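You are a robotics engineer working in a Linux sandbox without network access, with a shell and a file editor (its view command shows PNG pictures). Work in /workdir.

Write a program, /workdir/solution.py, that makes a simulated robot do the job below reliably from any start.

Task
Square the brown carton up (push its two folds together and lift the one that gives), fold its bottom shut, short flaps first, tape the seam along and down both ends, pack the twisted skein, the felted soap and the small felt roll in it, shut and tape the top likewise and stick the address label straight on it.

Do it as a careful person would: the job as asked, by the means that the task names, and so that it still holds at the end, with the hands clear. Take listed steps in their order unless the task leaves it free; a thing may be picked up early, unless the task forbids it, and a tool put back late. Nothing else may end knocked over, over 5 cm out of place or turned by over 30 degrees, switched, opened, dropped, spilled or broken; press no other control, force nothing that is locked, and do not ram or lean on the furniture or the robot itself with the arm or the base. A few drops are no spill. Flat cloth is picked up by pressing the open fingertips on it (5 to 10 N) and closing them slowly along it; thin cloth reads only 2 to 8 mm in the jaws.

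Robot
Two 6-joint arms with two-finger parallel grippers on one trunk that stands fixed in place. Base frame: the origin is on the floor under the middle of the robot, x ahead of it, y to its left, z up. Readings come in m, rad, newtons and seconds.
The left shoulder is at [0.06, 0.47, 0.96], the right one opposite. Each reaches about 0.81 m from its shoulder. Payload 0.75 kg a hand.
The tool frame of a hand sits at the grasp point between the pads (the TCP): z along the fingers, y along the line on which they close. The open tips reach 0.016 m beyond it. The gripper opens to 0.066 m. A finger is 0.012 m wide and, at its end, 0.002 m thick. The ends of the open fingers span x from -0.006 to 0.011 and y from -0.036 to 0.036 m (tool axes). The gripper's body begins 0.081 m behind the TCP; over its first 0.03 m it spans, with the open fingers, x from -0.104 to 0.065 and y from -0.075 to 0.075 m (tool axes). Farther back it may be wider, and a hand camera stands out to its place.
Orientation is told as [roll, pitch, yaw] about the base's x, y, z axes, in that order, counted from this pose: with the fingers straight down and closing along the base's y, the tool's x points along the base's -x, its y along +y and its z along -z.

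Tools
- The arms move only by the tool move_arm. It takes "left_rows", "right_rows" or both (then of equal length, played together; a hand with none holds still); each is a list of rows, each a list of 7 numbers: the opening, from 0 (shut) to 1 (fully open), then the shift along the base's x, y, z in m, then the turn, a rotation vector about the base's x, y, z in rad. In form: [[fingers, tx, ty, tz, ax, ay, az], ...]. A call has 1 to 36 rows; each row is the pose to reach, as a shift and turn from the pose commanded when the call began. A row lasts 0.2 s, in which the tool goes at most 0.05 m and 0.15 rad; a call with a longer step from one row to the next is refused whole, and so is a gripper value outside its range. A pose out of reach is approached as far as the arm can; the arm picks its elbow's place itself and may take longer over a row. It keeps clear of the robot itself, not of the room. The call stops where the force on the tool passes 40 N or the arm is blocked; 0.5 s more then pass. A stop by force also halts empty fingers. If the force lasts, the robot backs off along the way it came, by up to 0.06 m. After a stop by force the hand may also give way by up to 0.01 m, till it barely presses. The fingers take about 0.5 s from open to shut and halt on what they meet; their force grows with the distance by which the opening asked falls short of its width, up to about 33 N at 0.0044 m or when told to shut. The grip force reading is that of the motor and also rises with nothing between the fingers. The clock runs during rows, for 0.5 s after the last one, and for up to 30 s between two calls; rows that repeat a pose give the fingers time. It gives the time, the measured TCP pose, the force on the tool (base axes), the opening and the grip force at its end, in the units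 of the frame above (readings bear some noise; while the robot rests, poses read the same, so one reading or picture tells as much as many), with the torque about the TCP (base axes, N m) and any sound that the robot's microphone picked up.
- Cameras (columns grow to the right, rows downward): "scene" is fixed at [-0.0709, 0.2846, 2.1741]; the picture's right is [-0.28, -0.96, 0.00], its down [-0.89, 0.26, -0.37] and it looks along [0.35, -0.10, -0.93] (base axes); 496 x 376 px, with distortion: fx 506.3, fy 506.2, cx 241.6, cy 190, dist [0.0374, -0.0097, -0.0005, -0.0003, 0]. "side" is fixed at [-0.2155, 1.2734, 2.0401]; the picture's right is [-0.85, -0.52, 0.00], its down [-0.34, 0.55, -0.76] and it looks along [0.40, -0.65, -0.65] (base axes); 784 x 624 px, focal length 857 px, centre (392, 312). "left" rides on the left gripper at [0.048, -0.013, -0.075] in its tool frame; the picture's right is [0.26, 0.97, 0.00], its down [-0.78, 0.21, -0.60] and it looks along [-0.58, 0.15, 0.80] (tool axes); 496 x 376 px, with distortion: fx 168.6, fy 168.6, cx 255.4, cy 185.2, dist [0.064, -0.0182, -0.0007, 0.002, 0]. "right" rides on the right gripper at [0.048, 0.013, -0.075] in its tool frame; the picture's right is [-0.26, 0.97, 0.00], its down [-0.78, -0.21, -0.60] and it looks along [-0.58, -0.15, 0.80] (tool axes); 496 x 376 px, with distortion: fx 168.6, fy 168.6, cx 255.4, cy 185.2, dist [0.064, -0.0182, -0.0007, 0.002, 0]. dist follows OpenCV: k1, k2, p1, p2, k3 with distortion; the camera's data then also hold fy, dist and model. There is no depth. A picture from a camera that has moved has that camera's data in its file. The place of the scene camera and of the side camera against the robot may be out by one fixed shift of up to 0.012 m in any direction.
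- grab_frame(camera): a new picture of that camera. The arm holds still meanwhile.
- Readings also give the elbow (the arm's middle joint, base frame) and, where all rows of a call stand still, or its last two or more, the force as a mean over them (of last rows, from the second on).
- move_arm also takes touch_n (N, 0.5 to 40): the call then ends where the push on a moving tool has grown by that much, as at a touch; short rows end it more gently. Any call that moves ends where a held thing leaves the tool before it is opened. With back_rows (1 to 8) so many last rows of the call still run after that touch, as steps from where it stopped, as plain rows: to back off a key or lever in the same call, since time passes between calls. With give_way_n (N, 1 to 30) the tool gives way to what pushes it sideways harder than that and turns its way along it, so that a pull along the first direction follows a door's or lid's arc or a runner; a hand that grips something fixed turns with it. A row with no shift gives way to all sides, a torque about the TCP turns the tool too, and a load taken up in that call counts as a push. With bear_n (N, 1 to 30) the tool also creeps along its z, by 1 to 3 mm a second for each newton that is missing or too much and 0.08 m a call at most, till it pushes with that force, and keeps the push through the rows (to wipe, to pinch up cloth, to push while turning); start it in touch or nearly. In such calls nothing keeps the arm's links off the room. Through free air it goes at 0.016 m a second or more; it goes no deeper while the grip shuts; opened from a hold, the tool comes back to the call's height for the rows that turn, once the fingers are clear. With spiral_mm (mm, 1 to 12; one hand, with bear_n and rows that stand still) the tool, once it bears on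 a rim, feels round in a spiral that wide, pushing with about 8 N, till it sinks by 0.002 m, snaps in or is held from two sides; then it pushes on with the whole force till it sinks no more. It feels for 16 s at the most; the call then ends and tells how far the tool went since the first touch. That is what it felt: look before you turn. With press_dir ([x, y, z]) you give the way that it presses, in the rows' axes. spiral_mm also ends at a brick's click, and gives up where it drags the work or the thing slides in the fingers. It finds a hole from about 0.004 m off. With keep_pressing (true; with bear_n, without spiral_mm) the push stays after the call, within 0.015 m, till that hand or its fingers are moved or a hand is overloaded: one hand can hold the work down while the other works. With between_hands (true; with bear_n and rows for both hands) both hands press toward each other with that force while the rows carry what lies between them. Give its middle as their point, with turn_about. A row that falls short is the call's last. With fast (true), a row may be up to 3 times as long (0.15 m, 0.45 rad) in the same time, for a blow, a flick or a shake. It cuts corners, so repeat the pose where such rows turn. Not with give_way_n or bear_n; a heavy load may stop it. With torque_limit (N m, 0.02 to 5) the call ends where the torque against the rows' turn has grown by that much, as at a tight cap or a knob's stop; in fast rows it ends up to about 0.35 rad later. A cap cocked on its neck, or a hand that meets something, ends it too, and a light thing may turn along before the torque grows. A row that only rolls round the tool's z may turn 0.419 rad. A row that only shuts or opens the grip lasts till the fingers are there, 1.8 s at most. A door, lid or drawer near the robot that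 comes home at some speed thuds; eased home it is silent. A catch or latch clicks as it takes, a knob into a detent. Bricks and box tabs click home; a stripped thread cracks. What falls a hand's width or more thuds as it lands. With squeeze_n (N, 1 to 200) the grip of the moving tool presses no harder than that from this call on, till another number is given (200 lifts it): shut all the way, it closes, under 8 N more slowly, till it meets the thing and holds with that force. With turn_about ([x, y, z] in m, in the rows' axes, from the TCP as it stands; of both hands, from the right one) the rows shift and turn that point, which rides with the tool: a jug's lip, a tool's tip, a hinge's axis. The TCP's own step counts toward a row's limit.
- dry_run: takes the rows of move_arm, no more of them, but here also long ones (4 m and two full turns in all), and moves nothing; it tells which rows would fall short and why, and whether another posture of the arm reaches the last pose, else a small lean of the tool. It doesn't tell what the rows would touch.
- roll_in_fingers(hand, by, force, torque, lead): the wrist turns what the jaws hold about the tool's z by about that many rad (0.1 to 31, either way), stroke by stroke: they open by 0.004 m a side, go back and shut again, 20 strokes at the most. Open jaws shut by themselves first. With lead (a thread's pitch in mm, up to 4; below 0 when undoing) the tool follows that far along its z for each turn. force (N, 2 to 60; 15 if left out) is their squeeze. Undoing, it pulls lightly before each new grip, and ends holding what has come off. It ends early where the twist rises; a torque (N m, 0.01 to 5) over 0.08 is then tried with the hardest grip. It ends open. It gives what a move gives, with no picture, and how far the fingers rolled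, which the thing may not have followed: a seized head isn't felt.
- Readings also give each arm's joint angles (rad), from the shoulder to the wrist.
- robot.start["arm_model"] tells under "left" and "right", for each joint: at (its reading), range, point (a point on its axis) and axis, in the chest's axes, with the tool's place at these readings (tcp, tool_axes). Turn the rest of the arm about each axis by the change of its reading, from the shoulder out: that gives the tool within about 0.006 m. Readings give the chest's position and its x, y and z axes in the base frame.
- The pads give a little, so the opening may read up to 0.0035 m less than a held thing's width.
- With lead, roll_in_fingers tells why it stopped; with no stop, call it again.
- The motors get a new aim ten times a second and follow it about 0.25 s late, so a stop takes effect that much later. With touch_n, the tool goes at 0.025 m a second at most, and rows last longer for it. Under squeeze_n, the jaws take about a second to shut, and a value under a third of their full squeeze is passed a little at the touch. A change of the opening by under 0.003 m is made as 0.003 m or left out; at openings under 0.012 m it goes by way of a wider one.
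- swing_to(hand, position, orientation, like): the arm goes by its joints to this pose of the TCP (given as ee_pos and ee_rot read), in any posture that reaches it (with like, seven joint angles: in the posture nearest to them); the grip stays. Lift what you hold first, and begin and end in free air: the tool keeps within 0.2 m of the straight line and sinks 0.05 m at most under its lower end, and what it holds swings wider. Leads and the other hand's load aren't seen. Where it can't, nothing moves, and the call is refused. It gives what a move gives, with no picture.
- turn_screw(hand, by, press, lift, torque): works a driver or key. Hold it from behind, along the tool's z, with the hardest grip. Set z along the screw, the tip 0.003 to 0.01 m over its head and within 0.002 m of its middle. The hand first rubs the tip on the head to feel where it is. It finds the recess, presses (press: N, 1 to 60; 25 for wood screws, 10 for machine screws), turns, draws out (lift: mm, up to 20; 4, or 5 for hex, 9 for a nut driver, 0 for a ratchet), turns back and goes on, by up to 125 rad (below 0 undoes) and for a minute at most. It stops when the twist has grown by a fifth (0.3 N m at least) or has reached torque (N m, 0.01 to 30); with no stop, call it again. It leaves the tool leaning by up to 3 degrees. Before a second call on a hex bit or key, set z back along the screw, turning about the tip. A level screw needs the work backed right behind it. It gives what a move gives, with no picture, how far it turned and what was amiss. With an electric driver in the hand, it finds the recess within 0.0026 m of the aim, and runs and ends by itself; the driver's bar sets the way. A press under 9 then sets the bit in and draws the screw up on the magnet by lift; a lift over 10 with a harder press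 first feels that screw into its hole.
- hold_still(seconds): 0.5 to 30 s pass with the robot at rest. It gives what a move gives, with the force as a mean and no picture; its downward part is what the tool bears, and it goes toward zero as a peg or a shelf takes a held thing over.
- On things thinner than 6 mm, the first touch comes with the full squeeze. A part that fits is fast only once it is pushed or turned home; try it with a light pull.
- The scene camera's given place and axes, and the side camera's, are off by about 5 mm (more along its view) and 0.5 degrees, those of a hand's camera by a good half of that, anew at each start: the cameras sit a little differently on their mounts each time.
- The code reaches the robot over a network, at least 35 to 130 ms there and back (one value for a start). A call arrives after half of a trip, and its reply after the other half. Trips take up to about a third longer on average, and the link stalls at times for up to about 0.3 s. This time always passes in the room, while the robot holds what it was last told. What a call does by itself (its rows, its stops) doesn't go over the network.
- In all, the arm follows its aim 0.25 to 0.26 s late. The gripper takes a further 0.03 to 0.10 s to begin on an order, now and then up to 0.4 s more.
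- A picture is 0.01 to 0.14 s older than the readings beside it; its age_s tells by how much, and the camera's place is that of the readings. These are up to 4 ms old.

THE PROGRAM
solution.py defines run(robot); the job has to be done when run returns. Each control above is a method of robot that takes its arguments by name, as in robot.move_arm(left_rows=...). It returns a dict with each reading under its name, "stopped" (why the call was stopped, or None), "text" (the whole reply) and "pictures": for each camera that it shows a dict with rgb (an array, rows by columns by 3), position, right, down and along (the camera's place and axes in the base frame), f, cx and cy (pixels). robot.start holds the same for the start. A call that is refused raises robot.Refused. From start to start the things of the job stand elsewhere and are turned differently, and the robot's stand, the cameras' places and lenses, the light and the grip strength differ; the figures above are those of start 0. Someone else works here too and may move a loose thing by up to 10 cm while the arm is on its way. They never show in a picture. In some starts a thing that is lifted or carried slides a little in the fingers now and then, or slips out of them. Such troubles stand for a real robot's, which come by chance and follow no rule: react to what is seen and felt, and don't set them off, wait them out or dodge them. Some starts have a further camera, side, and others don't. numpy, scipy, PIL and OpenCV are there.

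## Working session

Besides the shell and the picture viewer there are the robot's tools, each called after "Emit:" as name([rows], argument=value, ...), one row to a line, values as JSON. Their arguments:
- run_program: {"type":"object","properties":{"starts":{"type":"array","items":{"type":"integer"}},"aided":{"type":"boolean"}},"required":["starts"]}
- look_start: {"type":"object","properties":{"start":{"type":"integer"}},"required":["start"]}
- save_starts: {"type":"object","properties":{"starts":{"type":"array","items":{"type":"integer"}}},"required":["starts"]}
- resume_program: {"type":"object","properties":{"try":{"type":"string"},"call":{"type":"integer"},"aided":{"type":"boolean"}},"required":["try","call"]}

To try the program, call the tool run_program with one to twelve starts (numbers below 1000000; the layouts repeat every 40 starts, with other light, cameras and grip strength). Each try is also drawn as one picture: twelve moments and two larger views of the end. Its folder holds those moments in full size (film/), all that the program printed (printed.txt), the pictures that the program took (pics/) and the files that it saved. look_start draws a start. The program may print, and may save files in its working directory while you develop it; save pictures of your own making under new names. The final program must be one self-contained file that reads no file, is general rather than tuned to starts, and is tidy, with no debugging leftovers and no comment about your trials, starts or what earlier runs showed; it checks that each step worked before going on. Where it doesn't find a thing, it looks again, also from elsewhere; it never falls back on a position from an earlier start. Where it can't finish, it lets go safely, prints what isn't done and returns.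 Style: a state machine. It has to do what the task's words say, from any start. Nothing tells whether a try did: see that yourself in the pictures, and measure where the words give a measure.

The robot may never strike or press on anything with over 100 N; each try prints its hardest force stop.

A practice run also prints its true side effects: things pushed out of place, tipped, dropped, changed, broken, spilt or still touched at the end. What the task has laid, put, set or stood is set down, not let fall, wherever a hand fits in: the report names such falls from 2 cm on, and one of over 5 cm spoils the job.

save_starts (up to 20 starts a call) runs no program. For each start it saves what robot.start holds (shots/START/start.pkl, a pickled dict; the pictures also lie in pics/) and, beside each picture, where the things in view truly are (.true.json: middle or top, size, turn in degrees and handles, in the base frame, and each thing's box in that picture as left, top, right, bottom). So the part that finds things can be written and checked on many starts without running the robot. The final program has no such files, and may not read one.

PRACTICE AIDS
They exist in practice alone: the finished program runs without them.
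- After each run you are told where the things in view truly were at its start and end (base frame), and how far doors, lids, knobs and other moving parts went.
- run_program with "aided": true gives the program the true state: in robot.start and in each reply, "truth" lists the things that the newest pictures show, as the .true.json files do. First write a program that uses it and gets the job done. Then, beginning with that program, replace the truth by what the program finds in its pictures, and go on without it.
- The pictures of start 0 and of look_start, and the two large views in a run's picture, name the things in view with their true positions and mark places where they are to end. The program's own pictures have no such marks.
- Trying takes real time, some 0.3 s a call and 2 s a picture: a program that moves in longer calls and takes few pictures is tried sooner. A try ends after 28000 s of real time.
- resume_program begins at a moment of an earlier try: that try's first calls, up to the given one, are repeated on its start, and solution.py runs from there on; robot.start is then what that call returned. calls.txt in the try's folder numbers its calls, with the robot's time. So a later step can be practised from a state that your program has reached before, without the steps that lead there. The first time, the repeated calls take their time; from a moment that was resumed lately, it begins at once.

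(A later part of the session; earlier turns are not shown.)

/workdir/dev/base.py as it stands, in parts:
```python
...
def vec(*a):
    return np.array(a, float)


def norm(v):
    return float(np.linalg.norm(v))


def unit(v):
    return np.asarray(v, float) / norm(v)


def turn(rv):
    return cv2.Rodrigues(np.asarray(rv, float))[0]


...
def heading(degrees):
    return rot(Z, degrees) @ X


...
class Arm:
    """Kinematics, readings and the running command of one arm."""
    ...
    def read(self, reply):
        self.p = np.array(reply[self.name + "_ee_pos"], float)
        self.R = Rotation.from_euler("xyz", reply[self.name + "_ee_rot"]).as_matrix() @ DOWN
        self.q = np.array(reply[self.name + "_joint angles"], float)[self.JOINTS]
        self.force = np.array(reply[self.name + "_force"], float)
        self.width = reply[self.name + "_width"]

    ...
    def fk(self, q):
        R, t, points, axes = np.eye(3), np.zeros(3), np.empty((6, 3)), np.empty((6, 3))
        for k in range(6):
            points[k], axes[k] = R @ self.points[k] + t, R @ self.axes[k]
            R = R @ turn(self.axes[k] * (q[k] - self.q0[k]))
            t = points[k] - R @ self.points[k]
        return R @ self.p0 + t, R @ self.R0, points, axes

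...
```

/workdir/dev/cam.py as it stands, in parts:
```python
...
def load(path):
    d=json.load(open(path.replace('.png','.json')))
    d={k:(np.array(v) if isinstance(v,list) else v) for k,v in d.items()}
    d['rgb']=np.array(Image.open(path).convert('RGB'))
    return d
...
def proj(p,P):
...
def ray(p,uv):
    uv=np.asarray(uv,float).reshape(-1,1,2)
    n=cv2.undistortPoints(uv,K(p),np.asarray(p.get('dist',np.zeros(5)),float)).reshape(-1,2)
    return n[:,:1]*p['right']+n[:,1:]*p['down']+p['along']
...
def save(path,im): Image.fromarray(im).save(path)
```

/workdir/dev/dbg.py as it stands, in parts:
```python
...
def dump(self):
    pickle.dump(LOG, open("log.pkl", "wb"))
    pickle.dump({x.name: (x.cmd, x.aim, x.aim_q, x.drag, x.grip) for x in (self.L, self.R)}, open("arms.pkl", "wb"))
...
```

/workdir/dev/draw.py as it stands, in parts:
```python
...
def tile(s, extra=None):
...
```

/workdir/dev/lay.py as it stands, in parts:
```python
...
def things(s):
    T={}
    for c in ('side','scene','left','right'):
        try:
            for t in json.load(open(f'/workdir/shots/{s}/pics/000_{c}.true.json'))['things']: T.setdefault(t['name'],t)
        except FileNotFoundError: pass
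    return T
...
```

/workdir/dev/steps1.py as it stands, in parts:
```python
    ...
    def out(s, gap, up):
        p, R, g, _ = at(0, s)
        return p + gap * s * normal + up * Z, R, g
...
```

View /workdir/tmp/a.png

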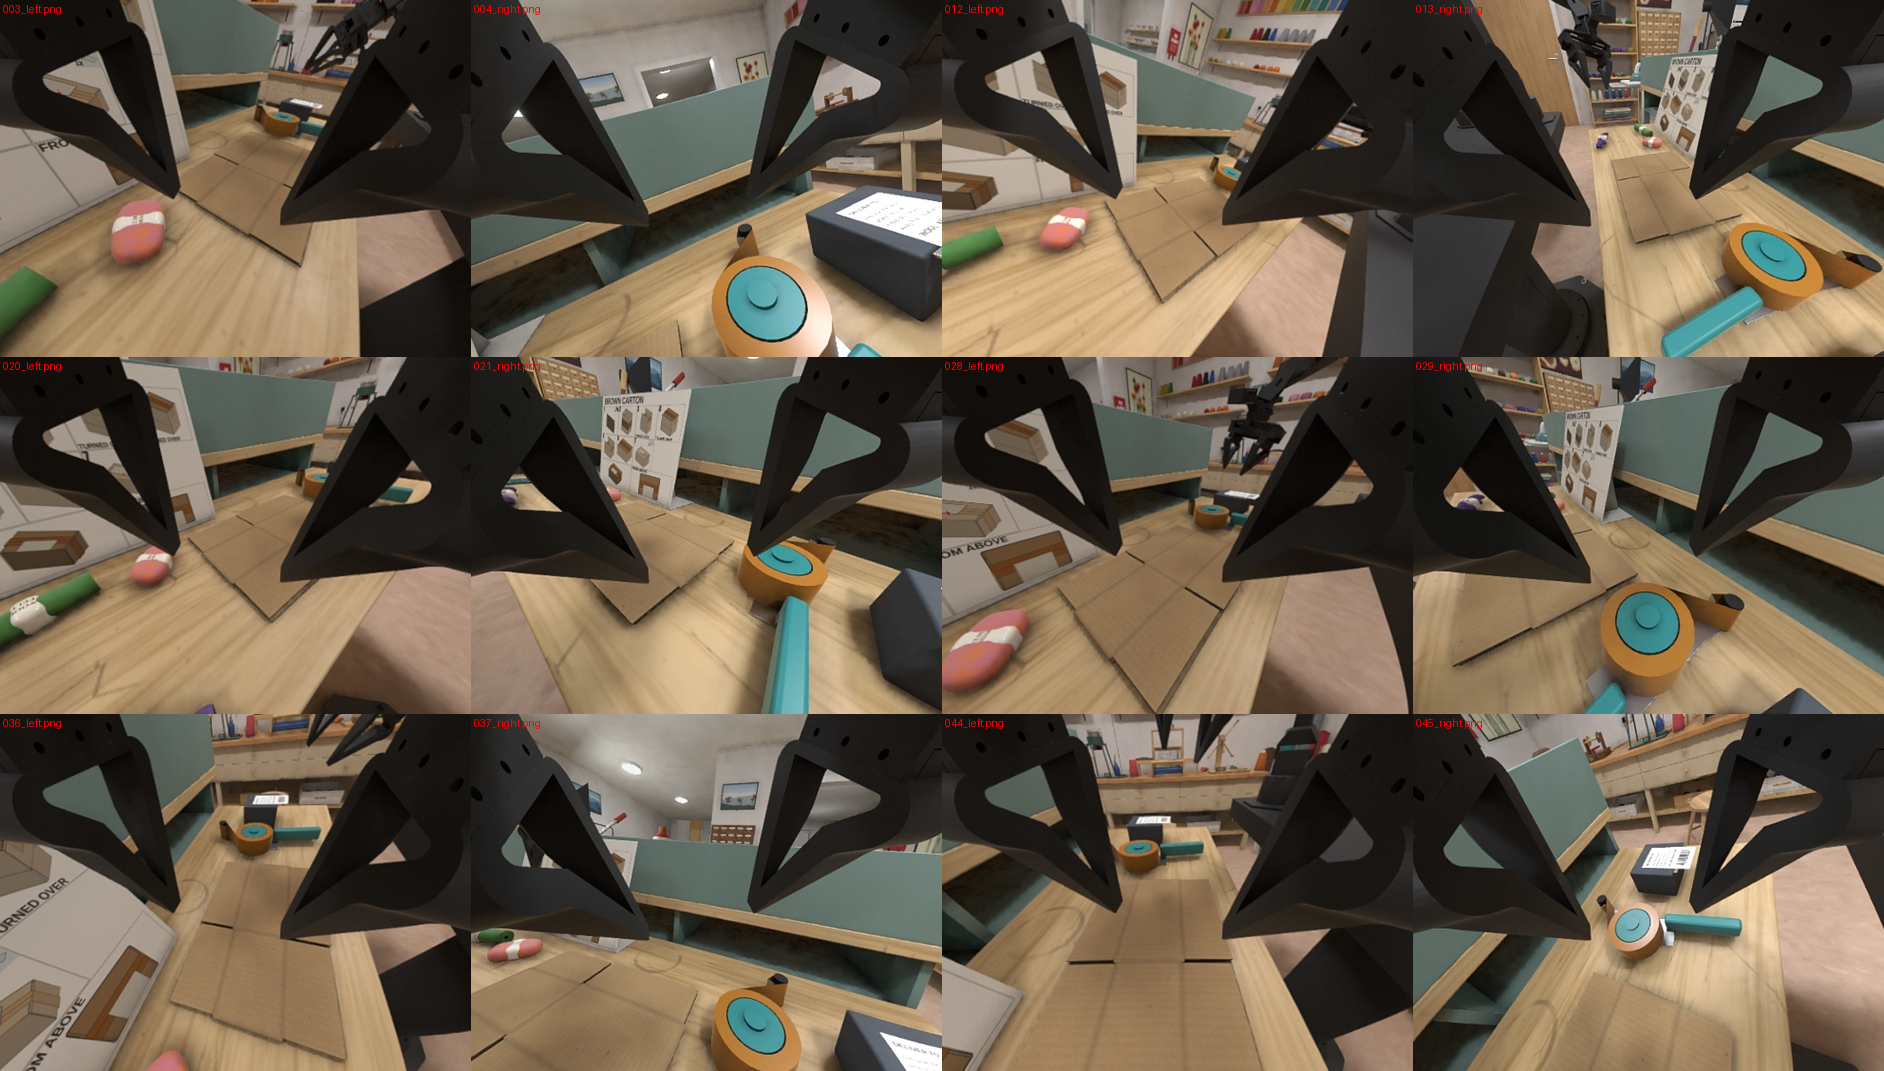

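```bash
cd /workdir/dev; ls ../runs/011_start1; cat ../runs/011_start1/pics/003_left.json; echo; python3 - <<'E'
import pickle
L=pickle.load(open('/workdir/runs/011_start1/log.pkl','rb'))
print(len(L)); 
for x in L[:6]: print(str(x)[:900]); print()
E
```

```text
calls.txt
film
film.png
log.pkl
pics
printed.txt
solution.py
{"position": [0.3887, 0.3539, 0.9447], "right": [0.8069, 0.5732, -0.1428], "down": [0.4372, -0.4167, 0.797], "along": [0.3973, -0.7055, -0.5869], "f": 168.6, "cx": 255.4, "cy": 185.2, "fy": 168.6, "dist": [0.064, -0.0182, -0.0007, 0.002, 0], "model": "radial", "age_s": 0.083}
144
({'left': (array([0.42724611, 0.29108347, 0.88874075]), array([[-0.35820326,  0.9303638 ,  0.07818963],
       [ 0.87785227,  0.36413114, -0.31110112],
       [-0.3179085 , -0.04279849, -0.94715494]])), 'right': (array([ 0.48726349, -0.19365584,  0.94144718]), array([[-0.70497887,  0.00844607,  0.70917802],
       [ 0.03943193,  0.99884919,  0.02730249],
       [-0.70813129,  0.04721194, -0.70450061]]))}, {'stopped': None, 'text': "time_s: 2.6\nleft_ee_pos: [0.4231, 0.2926, 0.8878]\nleft_ee_rot: [-0.066, -0.319, -1.18]\nleft_force: [-5.7, 2.2, 0.9]\nleft_wrist_torque: [0.08, 0.14, -0.04]\nleft_width: 0.066\nleft_gripper_force: 0.1\nleft_joint angles: [0.314, 0.204, 0.0, 1.948, 0.379, 0.867, -1.105]\nleft_elbow: [0.173, 0.4328, 1.242]\nright_ee_pos: [0.4861, -0.193, 0.9376]\nright_ee_rot: [0.061, -0.77, -0.042]\nright_force: [6.6, 6.0, -2.1]\nright_wrist_torque: [-0.12, 0.07, -0.17]\nrigh

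({'left': (array([0.42724611, 0.29108347, 0.88874075]), array([[-0.35820326,  0.9303638 ,  0.07818963],
       [ 0.87785227,  0.36413114, -0.31110112],
       [-0.3179085 , -0.04279849, -0.94715494]])), 'right': (array([ 0.48726349, -0.19365584,  0.94144718]), array([[-0.70497887,  0.00844607,  0.70917802],
       [ 0.03943193,  0.99884919,  0.02730249],
       [-0.70813129,  0.04721194, -0.70450061]]))}, {'stopped': None, 'text': "time_s: 3.4\nleft_ee_pos: [0.4232, 0.2922, 0.8878]\nleft_ee_rot: [-0.068, -0.323, -1.18]\nleft_force: [-5.5, 2.1, 1.0]\nleft_mean force: [-4.99, 1.55, 0.87]\nleft_wrist_torque: [0.05, 0.17, -0.07]\nleft_width: 0.066\nleft_gripper_force: 0.1\nleft_joint angles: [0.314, 0.204, 0.0, 1.948, 0.382, 0.866, -1.107]\nleft_elbow: [0.173, 0.4328, 1.242]\nright_ee_pos: [0.4863, -0.1928, 0.9375]\nright_ee_rot: [0.058, -0.773, -0.037]\nright_force: [5.4, 5.8, -1.7]\nright_

('pic', 0)

({'left': (array([0.42430029, 0.29043183, 0.88681227]), array([[-0.35820326,  0.9303638 ,  0.07818963],
       [ 0.87785227,  0.36413114, -0.31110112],
       [-0.3179085 , -0.04279849, -0.94715494]])), 'right': (array([ 0.48965888, -0.19349696,  0.94027735]), array([[-0.70497887,  0.00844607,  0.70917802],
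       [ 0.03943193,  0.99884919,  0.02730249],
       [-0.70813129,  0.04721194, -0.70450061]]))}, {'stopped': None, 'text': "time_s: 4.4\nleft_ee_pos: [0.4251, 0.2915, 0.8881]\nleft_ee_rot: [-0.059, -0.33, -1.178]\nleft_force: [1.4, -0.5, 3.1]\nleft_wrist_torque: [0.07, 0.15, -0.07]\nleft_width: 0.066\nleft_gripper_force: 0.0\nleft_joint angles: [0.314, 0.204, 0.0, 1.95, 0.386, 0.853, -1.108]\nleft_elbow: [0.173, 0.4328, 1.242]\nright_ee_pos: [0.4876, -0.1938, 0.9377]\nright_ee_rot: [0.059, -0.773, -0.039]\nright_force: [3.1, 2.4, -1.3]\nright_wrist_torque: [-0.09, 0.09, -0.18]\nrig

({'left': (array([0.42099084, 0.28902593, 0.88880589]), array([[-0.35820326,  0.9303638 ,  0.07818963],
       [ 0.87785227,  0.36413114, -0.31110112],
       [-0.3179085 , -0.04279849, -0.94715494]])), 'right': (array([ 0.48505867, -0.18330333,  0.94950097]), array([[-0.70497887,  0.00844607,  0.70917802],
       [ 0.03943193,  0.99884919,  0.02730249],
       [-0.70813129,  0.04721194, -0.70450061]]))}, {'stopped': None, 'text': "time_s: 5.2\nleft_ee_pos: [0.4219, 0.2903, 0.8861]\nleft_ee_rot: [-0.067, -0.325, -1.178]\nleft_force: [4.5, -0.9, 0.4]\nleft_wrist_torque: [0.03, 0.14, -0.06]\nleft_width: 0.066\nleft_gripper_force: 0.0\nleft_joint angles: [0.319, 0.204, 0.0, 1.957, 0.386, 0.853, -1.107]\nleft_elbow: [0.173, 0.4328, 1.242]\nright_ee_pos: [0.4819, -0.1872, 0.9399]\nright_ee_rot: [0.047, -0.764, -0.028]\nright_force: [0.6, -0.7, -4.5]\nright_wrist_torque: [0.1, -0.11, 0.18]\nri

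({'left': (array([0.39471216, 0.26841531, 0.88664348]), array([[-0.35820326,  0.9303638 ,  0.07818963],
       [ 0.87785227,  0.36413114, -0.31110112],
       [-0.3179085 , -0.04279849, -0.94715494]])), 'right': (array([ 0.48219721, -0.19109213,  0.94405504]), array([[-0.70497887,  0.00844607,  0.70917802],
       [ 0.03943193,  0.99884919,  0.02730249],
       [-0.70813129,  0.04721194, -0.70450061]]))}, {'stopped': None, 'text': "time_s: 6.0\nleft_ee_pos: [0.394, 0.2693, 0.8807]\nleft_ee_rot: [-0.073, -0.318, -1.178]\nleft_force: [6.8, -2.3, -1.2]\nleft_wrist_torque: [-0.03, 0.13, -0.03]\nleft_width: 0.066\nleft_gripper_force: 0.0\nleft_joint angles: [0.401, 0.168, 0.0, 2.03, 0.386, 0.805, -1.04]\nleft_elbow: [0.16, 0.4269, 1.2459]\nright_ee_pos: [0.4812, -0.1906, 0.9403]\nright_ee_rot: [0.058, -0.773, -0.035]\nright_force: [5.7, 6.5, -2.2]\nright_wrist_torque: [-0.1, 0.09, -0.17]\nrig
```

```bash
cd /workdir/dev; cat > ba.py <<'E'
import sys, glob, pickle, itertools
exec(open('base.py').read())
import cam, lay
from scipy.sparse import lil_matrix
np.set_printoptions(precision=2, suppress=True, linewidth=200)
s=int(sys.argv[1]); run=f'/workdir/runs/011_start{s}'
L=pickle.load(open(run+'/log.pkl','rb')); reps=[L[i-1][1] for i,x in enumerate(L) if x[0]=='pic']
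start=pickle.load(open(f'/workdir/shots/{s}/start.pkl','rb')); T=lay.things(s)
sift=cv2.SIFT_create(contrastThreshold=0.02)
res={}
for name in ('left','right'):
    arm=Arm(name,start)
    P=[cam.load(f) for f in sorted(glob.glob(f'{run}/pics/*_{name}.png'))[1:]]
    med=np.max([p['rgb'].max(-1) for p in P],0); free=cv2.erode((med>90).astype(np.uint8),np.ones((7,7)))
    F=[]
    for p in P:
        g=cv2.resize(cv2.cvtColor(p['rgb'],cv2.COLOR_RGB2GRAY),None,fx=2,fy=2,interpolation=cv2.INTER_CUBIC)
        m=cv2.resize(free*cv2.erode((p['rgb'].max(-1)>50).astype(np.uint8),np.ones((3,3))),None,fx=2,fy=2)
        k,d=sift.detectAndCompute(g,m); uv=np.array([x.pt for x in k])/2-0.25
        r=cam.ray(p,uv); F.append((r/np.linalg.norm(r,axis=1,keepdims=True),d))
    M=[]
    for i,j in itertools.combinations(range(len(P)),2):
        mm=[a for a,b in cv2.BFMatcher().knnMatch(F[i][1],F[j][1],k=2) if a.distance<0.7*b.distance]
        if len(mm)<12: continue
        a=F[i][0][[m.queryIdx for m in mm]]; b=F[j][0][[m.trainIdx for m in mm]]
        t=unit(P[j]['position']-P[i]['position']); e=np.abs(np.cross(a,b)@t)
        ok=e<0.09
        if ok.sum()>=10: M+= [(i,j,*x,*y) for x,y in zip(a[ok][:60],b[ok][:60])]
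    M=np.array(M); I,J=M[:,0].astype(int),M[:,1].astype(int)
    # control points: hub of the gun, soap
    C=[]
    g=T.get('teal tape gun')
    for i,p in enumerate(P):
        hsv=cv2.cvtColor(p['rgb'],cv2.COLOR_RGB2HSV).astype(int)
        for key,pt,m in [('soap',np.array(T['felted soap']['centre'])+0.004*Z,((hsv[...,0]<8)|(hsv[...,0]>170))&(hsv[...,1]>105)&(hsv[...,2]>90)),('roll',np.array(T['small felt roll']['centre'])+0.002*Z,(abs(hsv[...,0]-52)<14)&(hsv[...,1]>100)&(hsv[...,2]>40))]:
            uv=cam.proj(p,pt); d=norm(pt-p['position']); r=168*0.085/d+12
            if not(r*0.7<uv[0]<496-r*0.7 and r*0.7<uv[1]<376-r*0.7): continue
            yy,xx=np.mgrid[:376,:496]; near=np.hypot(xx-uv[0],yy-uv[1])<r
            m=cv2.morphologyEx((m&near).astype(np.uint8),cv2.MORPH_OPEN,np.ones((2,2)))
            if m.sum()<30: continue
            hull=np.zeros_like(m); cv2.fillConvexPoly(hull,cv2.convexHull(np.argwhere(m)[:,::-1].astype(np.int32)),1)
            if (cv2.dilate(hull,np.ones((7,7)))*(1-free)).sum()>0: continue
            rr=cam.ray(p,np.argwhere(hull)[:,::-1]); w=np.linalg.norm(rr,axis=1)**-4
            C.append((i,*unit((rr*w[:,None]).sum(0)),*pt))
    C=np.array(C).reshape(-1,7); CI=C[:,0].astype(int); N=len(P); pos=np.array([p['position'] for p in P])
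    def f(x):
        x=x.reshape(N,6); R=Rotation.from_rotvec(x[:,:3]).as_matrix(); c=pos+x[:,3:]
        a=np.einsum('nij,nj->ni',R[I],M[:,2:5]); b=np.einsum('nij,nj->ni',R[J],M[:,5:8]); t=c[J]-c[I]
        na,nb=np.cross(t,a),np.cross(t,b)
        e=(na*b).sum(1)/np.sqrt((na**2).sum(1)+(nb**2).sum(1))/0.002
        d=C[:,4:]-c[CI]; d/=np.linalg.norm(d,axis=1,keepdims=True)
        return np.r_[e,((np.einsum('nij,nj->ni',R[CI],C[:,1:4])-d)/0.008).ravel(),(x[:,3:]/0.006).ravel(),(x[:,:3]/0.1).ravel()]
    x=np.zeros(6*N)
    for sc in (10,3,1.2): x=least_squares(f,x,loss='cauchy',f_scale=sc,x_scale=np.tile([1,1,1,.2,.2,.2],N),max_nfev=25).x
    e=f(x); print(name,len(M),'matches, inliers',(abs(e[:len(M)])<2).mean().round(2),'control',len(C),np.median(abs(e[len(M):len(M)+3*len(C)])))
    x=x.reshape(N,6); out=[]
    for i in range(N):
        arm.read(reps[i]); p,R,pts,ax=arm.fk(arm.q); n=int((((I==i)|(J==i))&(abs(e[:len(M)])<2)).sum())
        print(i,n,'q',arm.q,'rot in tool',np.degrees(arm.R.T@x[i,:3]).round(1),'q456',np.degrees(np.linalg.solve(ax[3:].T,x[i,:3])).round(1),'pos mm',(x[i,3:]*1000).round(0))
        out.append((n,arm.q.copy(),x[i],pos[i],ax,pts,arm.R.copy(),arm.p.copy()))
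    res[name]=out
pickle.dump(res,open(f'/workdir/tmp/ba{s}.pkl','wb'))
E
time python3 ba.py 1
```

```text
left 6907 matches, inliers 0.75 control 20 0.24802758780130205
0 309 q [ 0.31  0.2   1.95  0.38  0.87 -1.11] rot in tool [-0.3  1.1  1.9] q456 [-1.5  0.2 -0.9] pos mm [-0. -2.  1.]
1 523 q [ 0.39 -0.19  2.14  0.47  0.92 -0.68] rot in tool [-1.2  1.   1.8] q456 [-1.9  0.  -0.6] pos mm [-1. -1. -2.]
2 376 q [ 0.63 -0.06  2.28 -0.04  0.59 -0.2 ] rot in tool [-1.3 -0.1  2.2] q456 [-2.3 -0.3 -0.3] pos mm [ 2. -2.  1.]
3 536 q [ 0.7   0.01  2.13  0.2   0.56 -0.51] rot in tool [-1.4  0.3  2.3] q456 [-2.5 -0.4 -0.2] pos mm [ 2. -3. -0.]
4 365 q [ 0.6   0.46  1.23  0.04  1.31 -0.95] rot in tool [-2.1  1.7  0.7] q456 [-2.8 -0.7  0.1] pos mm [-2.  0.  4.]
5 119 q [ 0.67  0.43  1.47  0.23  1.06 -1.2 ] rot in tool [-1.8  2.   1.7] q456 [-2.9 -0.9 -0.3] pos mm [-1. -1.  3.]
6 603 q [0.47 0.34 1.65 0.2  0.94 0.01] rot in tool [-1.7 -0.9  2. ] q456 [-2.1 -0.9 -0.8] pos mm [-2.  1. -2.]
7 556 q [ 0.49  0.43  1.25  0.02  1.45 -0.15] rot in tool [-2.5 -0.4  0.5] q456 [-2.4 -0.8 -0.2] pos mm [-3.  3.  0.]
8 376 q [0.83 0.08 1.76 0.09 0.98 0.38] rot in tool [-2.1 -1.1  1.6] q456 [-2.9 -0.2  0. ] pos mm [ 2. -2.  1.]
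9 539 q [ 0.6   0.53  1.14 -0.09  1.33  0.9 ] rot in tool [-1.1 -2.1  0.7] q456 [-2.4 -0.5 -0.1] pos mm [-1.  2.  2.]
10 423 q [ 0.73  0.18  2.02 -0.08  0.9   1.08] rot in tool [-0.5 -1.4  1.8] q456 [-1.9 -0.2 -0.6] pos mm [ 1. -1.  3.]
11 451 q [ 0.3  -0.21  2.27  0.81  0.84 -0.87] rot in tool [-0.5  1.2  2.1] q456 [-1.7  0.3 -0.9] pos mm [-2. -3. -2.]
12 491 q [0.47 0.18 1.94 0.02 0.99 0.31] rot in tool [-1.2  1.2  1.9] q456 [-0.9  1.5 -1.4] pos mm [ 4.  2. 11.]
13 417 q [ 0.74  0.34  1.51  0.02  1.16 -0.44] rot in tool [-2.8  0.5  1.1] q456 [-3.  -0.8  0.1] pos mm [ 1. -0.  1.]
14 430 q [ 0.36  0.3   1.88  0.18  0.52 -0.99] rot in tool [0.  0.5 2.2] q456 [-0.8  0.3 -1.6] pos mm [ 2. -3.  3.]
15 471 q [ 0.61  0.27  1.7   0.1   1.08 -0.52] rot in tool [-2.2  0.6  1.4] q456 [-2.5 -0.6 -0.2] pos mm [ 1. -0.  1.]
16 207 q [ 0.79  0.23  1.53  0.07  1.22 -0.84] rot in tool [-3.1  1.6  1.1] q456 [-3.5 -1.2  0.1] pos mm [-2. -0. -2.]
17 340 q [ 0.26 -0.2   2.4   1.51  0.54 -2.27] rot in tool [ 0.9 -0.4  2.2] q456 [-0.5  0.9 -1.8] pos mm [-2. -9. -1.]
18 446 q [ 0.2   0.26  1.61  0.64  1.08 -1.37] rot in tool [-0.   1.6  1.5] q456 [-1.7  0.3 -0.7] pos mm [-2. -1. -1.]
19 556 q [0.47 0.43 1.55 0.18 0.81 0.23] rot in tool [-1.2 -0.3  2.1] q456 [-1.7 -0.  -0.9] pos mm [-1.  0.  2.]
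20 488 q [ 0.71  0.32  1.72 -0.2   0.58  0.17] rot in tool [-1.8 -0.8  2. ] q456 [-3.5 -0.5  0.9] pos mm [ 2. -3.  2.]
21 227 q [ 0.82  0.21  1.65 -0.04  1.27  1.57] rot in tool [ 0.8 -2.1  1.2] q456 [-2.2 -0.8 -0.5] pos mm [0. 5. 2.]
22 600 q [0.45 0.39 1.54 0.01 1.11 0.07] rot in tool [-1.9 -0.3  1.3] q456 [-2.1 -0.1 -0.4] pos mm [-0.  1.  2.]
23 479 q [ 0.7   0.21  1.57 -0.09  1.25 -0.2 ] rot in tool [-2.4  0.2  0.7] q456 [-2.6 -0.3  0.1] pos mm [2. 1. 3.]
right 6125 matches, inliers 0.67 control 13 0.7195415955572187
0 166 q [ 0.76  0.27  1.84 -0.92  0.61  1.44] rot in tool [-2.4 -0.4  5.3] q456 [-0.1 -2.5  5.3] pos mm [3. 1. 5.]
1 579 q [ 0.61 -0.09  2.03  0.2   1.   -1.14] rot in tool [ 2.3 -2.1  3.9] q456 [ 1.1 -3.   3.3] pos mm [-3. -2. -5.]
2 377 q [ 0.82  0.13  2.13 -0.33  0.52  0.02] rot in tool [ 0.4 -2.6  4.9] q456 [-0.8 -2.6  5.6] pos mm [ 2. -2. -5.]
3 548 q [ 0.44  0.27  1.72  0.13  0.8  -0.95] rot in tool [ 2.8 -3.4  4.7] q456 [ 1.5 -4.2  3.6] pos mm [-3.  5. -5.]
4 286 q [ 0.91  0.05  1.96 -0.79  0.68  0.69] rot in tool [-1.7 -0.9  4.8] q456 [ 1.2 -1.8  3.9] pos mm [-3. -0.  7.]
5 131 q [ 0.82  0.24  1.52 -0.26  1.16  1.74] rot in tool [-2.7  1.2  4.1] q456 [ 0.8 -2.8  3.7] pos mm [-0.  1.  3.]
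6 478 q [ 0.43  0.22  1.7   0.33  0.66 -1.33] rot in tool [ 2.6 -2.5  4.4] q456 [ 2.9 -3.1  2.1] pos mm [-0.  1.  2.]
7 267 q [ 0.82  0.26  1.61 -0.12  1.03  0.13] rot in tool [-0.9 -2.5  4.1] q456 [ 0.7 -2.6  3.7] pos mm [-3.  1. -1.]
8 134 q [ 0.7   0.27  1.49 -0.01  1.31  0.86] rot in tool [-2.7 -1.1  3.6] q456 [ 1.  -2.7  3.3] pos mm [-0.  2.  2.]
9 181 q [0.59 0.07 2.05 0.02 0.43 0.79] rot in tool [-3.  -1.4  4.7] q456 [ 2.6 -3.1  2.3] pos mm [ 6. -2.  3.]
10 188 q [ 0.76 -0.28  2.27 -0.49  0.63  0.3 ] rot in tool [-1.6 -2.1  5.1] q456 [ 1.5 -2.5  3.8] pos mm [ 4. -2. -3.]
11 472 q [ 0.35  0.19  1.88  1.28  0.71 -2.21] rot in tool [ 2.7 -1.3  3.7] q456 [ 4.1 -1.3  0.6] pos mm [-1. -2.  2.]
12 428 q [ 0.47 -0.    1.88  0.06  1.24 -0.45] rot in tool [ 0.1 -3.4  3.8] q456 [ 1.4 -3.1  3.3] pos mm [ 2.  1. -5.]
13 531 q [ 0.56  0.26  1.47  0.16  1.27 -1.26] rot in tool [ 2.1 -1.8  3.6] q456 [ 1.1 -2.5  3.3] pos mm [-4.  1.  5.]
14 273 q [ 0.46  0.21  1.54  0.13  1.32 -0.29] rot in tool [-0.7 -3.4  3.5] q456 [ 1.7 -3.1  3.1] pos mm [-0.  2. -1.]
15 243 q [0.6  0.15 1.82 0.09 0.75 0.17] rot in tool [-2.  -2.6  4.3] q456 [ 2.3 -3.   2.6] pos mm [ 3. -1.  1.]
16 673 q [ 0.64  0.15  1.88 -0.04  0.95 -0.38] rot in tool [ 0.4 -2.8  4.4] q456 [ 0.9 -2.7  3.9] pos mm [ 2.  0. -2.]
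17 420 q [ 0.26  0.35  1.67  0.45  1.02 -1.35] rot in tool [ 2.7 -2.7  3.7] q456 [ 2.4 -3.2  2.5] pos mm [3. 2. 2.]
18 162 q [ 0.79  0.1   1.93  0.29  0.76 -1.45] rot in tool [ 1.5 -1.3  4.3] q456 [ 1.6 -1.6  3.1] pos mm [ 2. -7.  4.]
19 509 q [ 0.36  0.11  1.72  0.37  1.16 -1.57] rot in tool [ 3.8 -1.9  3.4] q456 [ 2.1 -3.8  2.5] pos mm [-4.  1. -7.]
20 617 q [ 0.34  0.12  1.98  1.24  0.73 -1.79] rot in tool [ 1.7 -2.3  3.8] q456 [ 3.8 -1.1  0.9] pos mm [ 2. -2.  1.]
21 207 q [ 0.51  0.45  1.47  0.26  0.97 -0.31] rot in tool [-0.6 -2.7  4.2] q456 [ 1.7 -2.4  3.2] pos mm [2. 5. 7.]
22 276 q [0.7  0.1  1.81 0.03 1.17 0.09] rot in tool [-1.2 -2.7  3.8] q456 [ 1.1 -2.8  3.3] pos mm [ 0. -2. -3.]
23 106 q [ 0.73  0.21  1.8  -0.9   0.37  1.79] rot in tool [-3.2  0.4  5.2] q456 [-0.8 -3.2  5.9] pos mm [ 0. -2.  5.]
real	0m51.151s
user	1m24.861s
sys	0m1.339s
```

```bash
cd /workdir/dev; python3 ba.py 4 > ../tmp/ba4.txt; grep matches ../tmp/ba4.txt; cat > ba2.py <<'E'
import pickle, numpy as np
np.set_printoptions(precision=1, suppress=True, linewidth=200)
Z=np.array([0,0,1.])
for s in (1,4):
  res=pickle.load(open(f'/workdir/tmp/ba{s}.pkl','rb'))
  for name,out in res.items():
    out=[o for o in out if o[0]>100]
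    for model in ('q','q+cam','q+cam+base','q+cam+base+sag'):
        A=[];B=[];Ap=[];Bp=[]
        for n,q,x,c,ax,pts,R,p in out:
            cols=[ax.T]; cp=[np.cross(ax,c-pts).T]
            if 'cam' in model: cols.append(R[:,:2]); cp.append(np.zeros((3,2)))
            if 'base' in model: cols.append(np.eye(3)[:,:2]); cp.append(np.zeros((3,2)))
            if 'sag' in model:
                lever=np.cross(ax,p-0.1*R[:,2]-pts)@-Z; lever[1:3]/=3
                cols.append((ax.T*lever*10)[:,1:5]); cp.append((np.cross(ax,c-pts).T*lever*10)[:,1:5])
            A.append(np.hstack(cols)); B.append(x[:3]); Ap.append(np.hstack(cp)); Bp.append(x[3:])
        A=np.vstack(A);B=np.degrees(np.hstack(B))
        k=np.linalg.solve(A.T@A+0.01*np.eye(A.shape[1]),A.T@B); r=(B-A@k).reshape(-1,3)
        print(s,name,model,'k',k,'rms %.2f'%r.std(),'median %.2f'%np.median(np.linalg.norm(r,axis=1)),'| pos',np.mean(Bp,0)*1000,np.std(Bp,0)*1000,'implied',(np.vstack(Ap)@np.radians(k)).reshape(-1,3).mean(0)*1000)
E
python3 ba2.py
```

```text
left 7158 matches, inliers 0.67 control 8 0.5968815993415804
right 5634 matches, inliers 0.61 control 16 0.5571629989568643
1 left q k [ 0.4 -0.5 -0.5 -2.5  0.7  0.2] rms 0.42 median 0.51 | pos [ 0.  -0.7  1.3] [1.8 2.6 2.7] implied [1.2 1.9 5.6]
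1 left q+cam k [ 0.8 -0.7 -0.7 -2.3  0.7  0.6 -0.2  0.3] rms 0.40 median 0.43 | pos [ 0.  -0.7  1.3] [1.8 2.6 2.7] implied [-0.3 -1.1  7.1]
1 left q+cam+base k [-0.6  0.5  0.5 -3.7  0.6 -0.4 -0.3  0.4 -2.6 -1.1] rms 0.29 median 0.30 | pos [ 0.  -0.7  1.3] [1.8 2.6 2.7] implied [ 3.3 11.6 -6.5]
1 left q+cam+base+sag k [-0.6  1.9  1.9 -3.6  0.6 -0.5 -0.3  0.4 -2.6 -1.3 -0.6 -1.8  0.5  0.3] rms 0.26 median 0.26 | pos [ 0.  -0.7  1.3] [1.8 2.6 2.7] implied [ 4.9 10.5 -8.6]
1 right q k [ 0.2 -0.8 -0.8  1.4 -1.3  3.6] rms 0.41 median 0.54 | pos [ 0.4 -0.   0.5] [2.7 2.3 4.1] implied [0.4 8.6 9.8]
1 right q+cam k [ 0.5 -0.8 -0.8  1.5 -1.3  3.8  0.2  0. ] rms 0.41 median 0.55 | pos [ 0.4 -0.   0.5] [2.7 2.3 4.1] implied [-0.7 10.2  9.8]
1 right q+cam+base k [ 2.1  0.1  0.1  3.9 -1.5  4.8 -0.1  0.2 -1.2 -3. ] rms 0.29 median 0.39 | pos [ 0.4 -0.   0.5] [2.7 2.3 4.1] implied [-12.1  22.2  -0.2]
1 right q+cam+base+sag k [ 2.1 -0.7 -0.7  3.9 -1.3  4.7 -0.1  0.2 -1.5 -2.7 -0.2  1.4 -0.4 -0.6] rms 0.28 median 0.37 | pos [ 0.4 -0.   0.5] [2.7 2.3 4.1] implied [-14.9  19.9   4.3]
4 left q k [-1.1  0.1  0.1 -4.6 -0.6 -2.5] rms 0.36 median 0.39 | pos [1.1 0.7 0.6] [3.  2.3 2.9] implied [10.3 15.4 -3. ]
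4 left q+cam k [-0.3 -0.1 -0.1 -4.3 -0.5 -1.8 -0.4  0.5] rms 0.28 median 0.34 | pos [1.1 0.7 0.6] [3.  2.3 2.9] implied [7.3 9.6 0. ]
4 left q+cam+base k [-0.7  0.5  0.5 -4.7 -0.6 -2.2 -0.4  0.6 -1.1 -0.8] rms 0.25 median 0.30 | pos [1.1 0.7 0.6] [3.  2.3 2.9] implied [ 7.7 14.  -7.5]
4 left q+cam+base+sag k [-0.5  1.3  1.3 -4.6 -0.8 -2.  -0.4  0.7 -1.1 -1.   0.3 -1.8  0.2  0.2] rms 0.24 median 0.33 | pos [1.1 0.7 0.6] [3.  2.3 2.9] implied [ 10.8   9.7 -11. ]
4 right q k [ 2.  -0.2 -0.2 -0.2 -0.1  0.2] rms 0.23 median 0.37 | pos [ 0.3 -0.1  0.4] [2.5 1.3 2.1] implied [-6.2 11.3  2.7]
4 right q+cam k [ 1.8 -0.2 -0.2 -0.4 -0.1  0.1 -0.2 -0.2] rms 0.22 median 0.29 | pos [ 0.3 -0.1  0.4] [2.5 1.3 2.1] implied [-5.2  9.6  2.1]
4 right q+cam+base k [ 0.7  0.2  0.2 -1.8 -0.1 -0.5 -0.1  0.   1.8  0.2] rms 0.15 median 0.21 | pos [ 0.3 -0.1  0.4] [2.5 1.3 2.1] implied [-0.8  0.5 -2.1]
4 right q+cam+base+sag k [ 0.8  0.7  0.7 -1.8 -0.2 -0.5 -0.1 -0.   2.1 -0.1  0.2 -0.8  0.5  0.4] rms 0.14 median 0.20 | pos [ 0.3 -0.1  0.4] [2.5 1.3 2.1] implied [ 0.8  1.8 -6.1]
```

```bash
cd /workdir/dev; cat > ba3.py <<'E'
import sys, glob, pickle, itertools, os
exec(open('base.py').read())
import cam, lay
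np.set_printoptions(precision=1, suppress=True, linewidth=200)
s=int(sys.argv[1]); run=f'/workdir/runs/011_start{s}'
L=pickle.load(open(run+'/log.pkl','rb')); reps=[L[i-1][1] for i,x in enumerate(L) if x[0]=='pic']
start=pickle.load(open(f'/workdir/shots/{s}/start.pkl','rb')); T=lay.things(s)
c=T['brown carton']; C=vec(*c['centre'][:2],0.74); e=heading(c['yaw']); n=np.cross(Z,e)
segs=[]
for k in (1,-1):
    segs+=[((-0.10,k*0.1215,0.002),(0.03,k*0.1215,0.002)),((0.04,k*0.1215,0.011),(0.24,k*0.1215,0.011)),((-0.1015,k*0.055,0.004),(-0.1015,k*0.115,0.004)),((0.2415,k*0.055,0.008),(0.2415,k*0.115,0.008)),((0.035,k*0.055,0.01),(0.035,k*0.115,0.01))]
segs+=[((-0.105,-0.05,0.004),(-0.105,0.05,0.004)),((0.245,-0.05,0.008),(0.245,0.05,0.008))]
B=np.array([e,n,Z]); EP=[];ET=[]
for a,b in segs:
    a,b=vec(*a),vec(*b)
    for t in np.linspace(0,1,int(norm(b-a)/0.012)+2): EP.append(C+(a+(b-a)*t)@B); ET.append(unit(b-a)@B)
lab=T['address label']; le=heading(lab['yaw']); ln=np.cross(Z,le)
EP,ET=np.array(EP),np.array(ET)
sift=cv2.SIFT_create(contrastThreshold=0.02)
for name in ('left','right'):
    arm=Arm(name,start)
    P=[cam.load(f) for f in sorted(glob.glob(f'{run}/pics/*_{name}.png'))[1:]]; N=len(P)
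    med=np.max([p['rgb'].max(-1) for p in P],0); free=cv2.erode((med>90).astype(np.uint8),np.ones((7,7)))
    cache=f'/workdir/tmp/m{s}{name}.npy'
    if not os.path.exists(cache):
        F=[]
        for p in P:
            g=cv2.resize(cv2.cvtColor(p['rgb'],cv2.COLOR_RGB2GRAY),None,fx=2,fy=2,interpolation=cv2.INTER_CUBIC)
            m=cv2.resize(free*cv2.erode((p['rgb'].max(-1)>50).astype(np.uint8),np.ones((3,3))),None,fx=2,fy=2)
            k,d=sift.detectAndCompute(g,m); uv=np.array([x.pt for x in k])/2-0.25
            r=cam.ray(p,uv); F.append((r/np.linalg.norm(r,axis=1,keepdims=True),d))
        M=[]
        for i,j in itertools.combinations(range(len(P)),2):
            mm=[a for a,b in cv2.BFMatcher().knnMatch(F[i][1],F[j][1],k=2) if a.distance<0.7*b.distance]
            if len(mm)<12: continue
            a=F[i][0][[m.queryIdx for m in mm]]; b=F[j][0][[m.trainIdx for m in mm]]
            t=unit(P[j]['position']-P[i]['position']); ok=np.abs(np.cross(a,b)@t)<0.09
            if ok.sum()>=10: M+= [(i,j,*x,*y) for x,y in zip(a[ok][:60],b[ok][:60])]
        np.save(cache,np.array(M))
    M=np.load(cache); I,J=M[:,0].astype(int),M[:,1].astype(int)
    pos=np.array([p['position'] for p in P]); Q=[];RR=[];TP=[]
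    for r in reps: arm.read(r); Q.append(arm.q); RR.append(arm.R); TP.append(arm.p)
    K=[arm.fk(q) for q in Q]; RR=np.array(RR); TP=np.array(TP)
    LEV=[np.cross(k[3],k[0]-0.1*k[1][:,2]-k[2])@-Z*vec(0,3,3,10,10,0) for k in K]
    def poses(x):
        Rs=[];cs=[];tp=[]
        Rb=turn(x[6:9]); mid=vec(0.42,0.2*(1 if name=='left' else -1),0.9)
        for i in range(N):
            p,R=arm.fk(Q[i]+x[:6]+x[18:24]*LEV[i])[:2]; D=Rb@R@K[i][1].T
            p=mid+Rb@(TP[i]+p-K[i][0]-mid)+x[9:12]
            Rs.append(D@RR[i]@turn(x[12:15])@RR[i].T); cs.append(p+D@(pos[i]-TP[i]+RR[i]@x[15:18])); tp.append(p)
        return np.array(Rs),np.array(cs),np.array(tp)
    def view(i,R,c):
        p=dict(P[i]); p['position']=c
        for k in ('right','down','along'): p[k]=R@p[k]
        return p
    G=[cv2.GaussianBlur(np.log(p['rgb'].astype(np.float32)+10),(0,0),0.8) for p in P]
    def find(x,sig):
        R,c,_=poses(x); out=[]
        for i in range(N):
            p=view(i,R[i],c[i]); a=cam.proj(p,EP); t=cam.proj(p,EP+0.002*ET)-a; t/=np.linalg.norm(t,axis=1,keepdims=True)+1e-9; nn=t[:,::-1]*[1,-1]
            k=np.arange(-12,12.1,0.5); uv=(a[:,None]+k[:,None]*nn[:,None]).astype(np.float32)
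            ok=cv2.remap(free*(P[i]['rgb'].max(-1)>25).astype(np.uint8),uv[:,16:33,0],uv[:,16:33,1],cv2.INTER_NEAREST).all(1)
            pr=cv2.remap(G[i],uv[...,0],uv[...,1],cv2.INTER_LINEAR); d=np.linalg.norm(np.gradient(pr,axis=1),axis=2)
            w=np.minimum(d,0.15)*np.exp(-0.5*(k/sig)**2); w=w**3; off=(w*k).sum(1)/(w.sum(1)+1e-12); ok&=(d*np.exp(-0.5*(k/sig)**2)).max(1)>0.02
            if ok.any():
                q=a+off[:,None]*nn; r0=cam.ray(P[i],q[ok]); r1=cam.ray(P[i],q[ok]+t[ok]); m=np.cross(r0,r1); m/=np.linalg.norm(m,axis=1,keepdims=True)
                out.append(np.c_[np.full(ok.sum(),i),m,EP[ok]])
        return np.vstack(out)
    for model,sig in (('q+shift',[.03]*3+[.07]*3+[1e-5]*3+[.02]*3+[.006]*3+[.003]*3+[1e-5]*6),('q',[.03]*3+[.07]*3+[1e-5]*3+[1e-5]*3+[.006]*3+[.003]*3+[1e-5]*6),('q+base',[.03]*3+[.07]*3+[.03]*3+[.02]*3+[.006]*3+[.003]*3+[1e-5]*6),('q+base+sag',[.03]*3+[.07]*3+[.03]*3+[.02]*3+[.006]*3+[.003]*3+[.02]*6)):
        sig=np.array(sig)
        def f(y,E):
            x=y*sig; R,c,tp=poses(x)
            a=np.einsum('nij,nj->ni',R[I],M[:,2:5]); b=np.einsum('nij,nj->ni',R[J],M[:,5:8]); t=c[J]-c[I]
            na,nb=np.cross(t,a),np.cross(t,b); r=(na*b).sum(1)/np.sqrt((na**2).sum(1)+(nb**2).sum(1))/0.003
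            if E is None: return np.r_[r,y*3,(tp-TP).mean(0)/0.001]
            i=E[:,0].astype(int); d=E[:,4:]-c[i]; d/=np.linalg.norm(d,axis=1,keepdims=True)
            return np.r_[r,(np.einsum('nij,nj->ni',R[i],E[:,1:4])*d).sum(1)/0.005,y*3]
        y=np.zeros(24)
        for sc in (8,2): y=least_squares(f,y,args=(None,),loss='cauchy',f_scale=sc,max_nfev=12).x
        for sg in (6,4,3,2,2):
            E=find(y*sig,sg); y=least_squares(f,y,args=(E,),loss='cauchy',f_scale=1.5,max_nfev=6).x
        r=f(y,E); x=y*sig; R,c,tp=poses(x)
        print(s,name,model,'epi %.2f edge %.2f n %d'%(np.median(abs(r[:len(M)]))*0.003*57.3,np.median(abs(r[len(M):-24]))*0.005*57.3,len(E)),'q',np.degrees(x[:6]),'base',np.degrees(x[6:9]),x[9:12]*1000,'cam',np.degrees(x[12:15]),x[15:18]*1000,'sag',np.degrees(x[19:23]),'tcp err',(tp-TP).mean(0)*1000,(tp-TP).std(0)*1000)
    ims=[]
    for i in range(0,N,2):
        im=cv2.resize(P[i]['rgb'],None,fx=1,fy=1).copy()
        for u in cam.proj(view(i,R[i],c[i]),EP): cv2.circle(im,(int(round(u[0])),int(round(u[1]))),0,(255,0,255),-1)
        ims.append(im[::-1,::-1])
    cam.save(f'/workdir/tmp/fit_{name}.png',np.vstack([np.hstack(ims[i:i+3]) for i in (0,3)]))
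E
(python3 ba3.py 4 > ../tmp/o4.txt; cat ../tmp/o4.txt; python3 ba3.py 1) 2>&1
```

```text
4 left q+shift epi 0.08 edge 0.11 n 1389 q [ 1.   0.8 -0.2 -4.  -0.7 -2.1] base [ 0. -0. -0.] [-0.9 -4.1 -0.8] cam [ 0.   0.2 -0. ] [2.7 4.2 0.4] sag [ 0. -0.  0.  0.] tcp err [ 2.2 -2.9 -6.6] [2.7 2.  2.3]
4 left q epi 0.09 edge 0.12 n 1379 q [ 1.4  0.8 -0.3 -4.  -0.7 -2. ] base [-0. -0.  0.] [ 0. -0. -0.] cam [0.  0.2 0. ] [2.6 4.1 1. ] sag [-0. -0. -0.  0.] tcp err [ 1.8 -1.6 -5.4] [2.6 2.1 2.3]
4 left q+base epi 0.08 edge 0.09 n 1383 q [ 0.9  0.8 -0.2 -4.  -0.7 -2.1] base [ 0.5 -0.8 -0.1] [-4.2 -7.  -0.2] cam [ 0.   0.1 -0. ] [2.7 4.3 0.4] sag [ 0. -0.  0.  0.] tcp err [-0.9 -5.2 -5.8] [2.8 2.  2.2]
4 left q+base+sag epi 0.08 edge 0.09 n 1386 q [ 0.8  0.6  0.  -4.  -0.7 -2.1] base [ 0.6 -0.7 -0.1] [-4.1 -7.4 -0.7] cam [ 0.   0.1 -0. ] [2.7 4.3 0.3] sag [ 0.1 -0.2  0.   0. ] tcp err [-0.8 -5.3 -5.8] [2.8 2.  2.2]
4 right q+shift epi 0.11 edge 0.06 n 1304 q [ 0.9  0.3 -0.1 -1.5 -0.1 -0.3] base [-0.  0.  0.] [ 4.1 -0.8 -1.8] cam [-0.1 -0.1  0. ] [ 1.7 -2.4 -2.9] sag [-0. -0.  0.  0.] tcp err [ 2.4  2.6 -3.7] [1.2 1.6 1.3]
4 right q epi 0.11 edge 0.06 n 1306 q [ 0.5  0.4 -0.1 -1.5 -0.2 -0.3] base [-0. -0.  0.] [ 0.  0. -0.] cam [-0.1 -0.   0. ] [ 1.6 -2.5 -2.9] sag [-0. -0.  0.  0.] tcp err [ 0.2  1.3 -2.4] [1.1 1.5 1.4]
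4 right q+base epi 0.11 edge 0.07 n 1300 q [ 0.5  0.1 -0.  -1.4 -0.1 -0.3] base [-0.2  0.8  0.5] [ 5.2  1.8 -1.9] cam [-0.1 -0.1  0. ] [ 1.8 -2.4 -2.8] sag [-0. -0.  0.  0.] tcp err [ 6.   2.8 -2.7] [1.3 1.7 1.6]
4 right q+base+sag epi 0.11 edge 0.07 n 1302 q [ 0.5  0.2  0.  -1.4 -0.1 -0.3] base [-0.2  0.8  0.5] [ 5.3  1.7 -1.6] cam [-0.1 -0.1  0. ] [ 1.8 -2.4 -2.8] sag [-0.  -0.1  0.   0. ] tcp err [ 6.2  2.7 -2.7] [1.3 1.7 1.6]
1 left q+shift epi 0.07 edge 0.09 n 1646 q [ 0.3  0.   0.  -2.9  0.8 -0.1] base [0. 0. 0.] [ 0.3 -7.8 -6.2] cam [-0.1  0.   0. ] [0.4 0.2 1.9] sag [-0.  0.  0. -0.] tcp err [ 0.4 -2.  -7.8] [2.5 2.2 1.7]
1 left q epi 0.09 edge 0.13 n 1651 q [ 0.9  0.6 -0.4 -3.   0.7  0.1] base [-0. -0.  0.] [ 0. -0. -0.] cam [-0.1  0.2  0. ] [-0.5 -0.2  2.8] sag [-0.  0.  0.  0.] tcp err [-0.6  1.1 -3.5] [2.  2.  1.5]
1 left q+base epi 0.07 edge 0.08 n 1647 q [ 0.3 -0.2  0.1 -2.9  0.8 -0.1] base [0.6 0.5 0.1] [ 1.6 -8.8 -4.8] cam [-0.1 -0.   0. ] [0.6 0.1 2. ] sag [-0.  0.  0. -0.] tcp err [ 1.7 -3.5 -4.9] [2.6 2.2 1.6]
1 left q+base+sag epi 0.07 edge 0.08 n 1644 q [ 0.3  0.3 -0.2 -2.9  0.8 -0.2] base [0.5 0.4 0.1] [ 1.1 -8.7 -3.1] cam [-0.2 -0.1  0. ] [ 0.7 -0.   2.5] sag [-0.1  0.2  0.2 -0.1] tcp err [ 1.7 -3.3 -4.8] [2.5 2.2 1.6]
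1 right q+shift epi 0.07 edge 0.07 n 1526 q [-0.6  0.1  0.2  2.4 -1.2  4.8] base [ 0.  0. -0.] [-1.6 -1.1 -0.5] cam [0.  0.2 0. ] [-0.3 -0.  -0.3] sag [-0. -0. -0. -0.] tcp err [ 0.3  0.9 -1.4] [2.3 2.5 1.8]
1 right q epi 0.07 edge 0.09 n 1521 q [-0.6  0.   0.4  2.4 -1.3  4.8] base [0. 0. 0.] [-0. -0. -0.] cam [0.  0.2 0. ] [-0.1 -0.  -0.2] sag [ 0. -0.  0. -0.] tcp err [ 1.2  1.7 -1.4] [2.3 2.5 1.8]
1 right q+base epi 0.07 edge 0.07 n 1526 q [-0.4  0.2  0.3  2.4 -1.3  4.8] base [ 0.4  0.6 -0.2] [ 1.3 -2.5 -1.6] cam [0.  0.2 0. ] [-0.5 -0.  -0.4] sag [ 0.  0. -0. -0.] tcp err [ 2.8  0.4 -3.2] [2.4 2.5 1.7]
1 right q+base+sag epi 0.07 edge 0.07 n 1527 q [-0.4  0.   0.3  2.4 -1.2  4.8] base [ 0.4  0.6 -0.2] [ 1.4 -2.2 -2.5] cam [0.  0.2 0. ] [-0.5 -0.  -0.6] sag [ 0.   0.  -0.1 -0.1] tcp err [ 2.6  0.5 -3.8] [2.4 2.5 1.7]
```

```bash
cd /workdir; python3 - <<'E'
from PIL import Image
a=Image.open('runs/011_start1/pics/036_left.png').rotate(180)
import glob
b=Image.open('runs/052_start2/pics/288_side.png').crop((590,410,730,540)).resize((560,520),Image.LANCZOS)
c=Image.open('runs/011_start1/pics/004_right.png').rotate(180).crop((300,170,496,376)).resize((495,520),Image.LANCZOS)
d=Image.open('shots/2/pics/000_side.png').crop((280,85,470,320)).resize((420,520),Image.LANCZOS)
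o=Image.new('RGB',(1480,520)); o.paste(b,(0,0)); o.paste(c,(560,0)); o.paste(d,(1055,0)); o.save('tmp/a.png')
E
```

```text
(no output)
```

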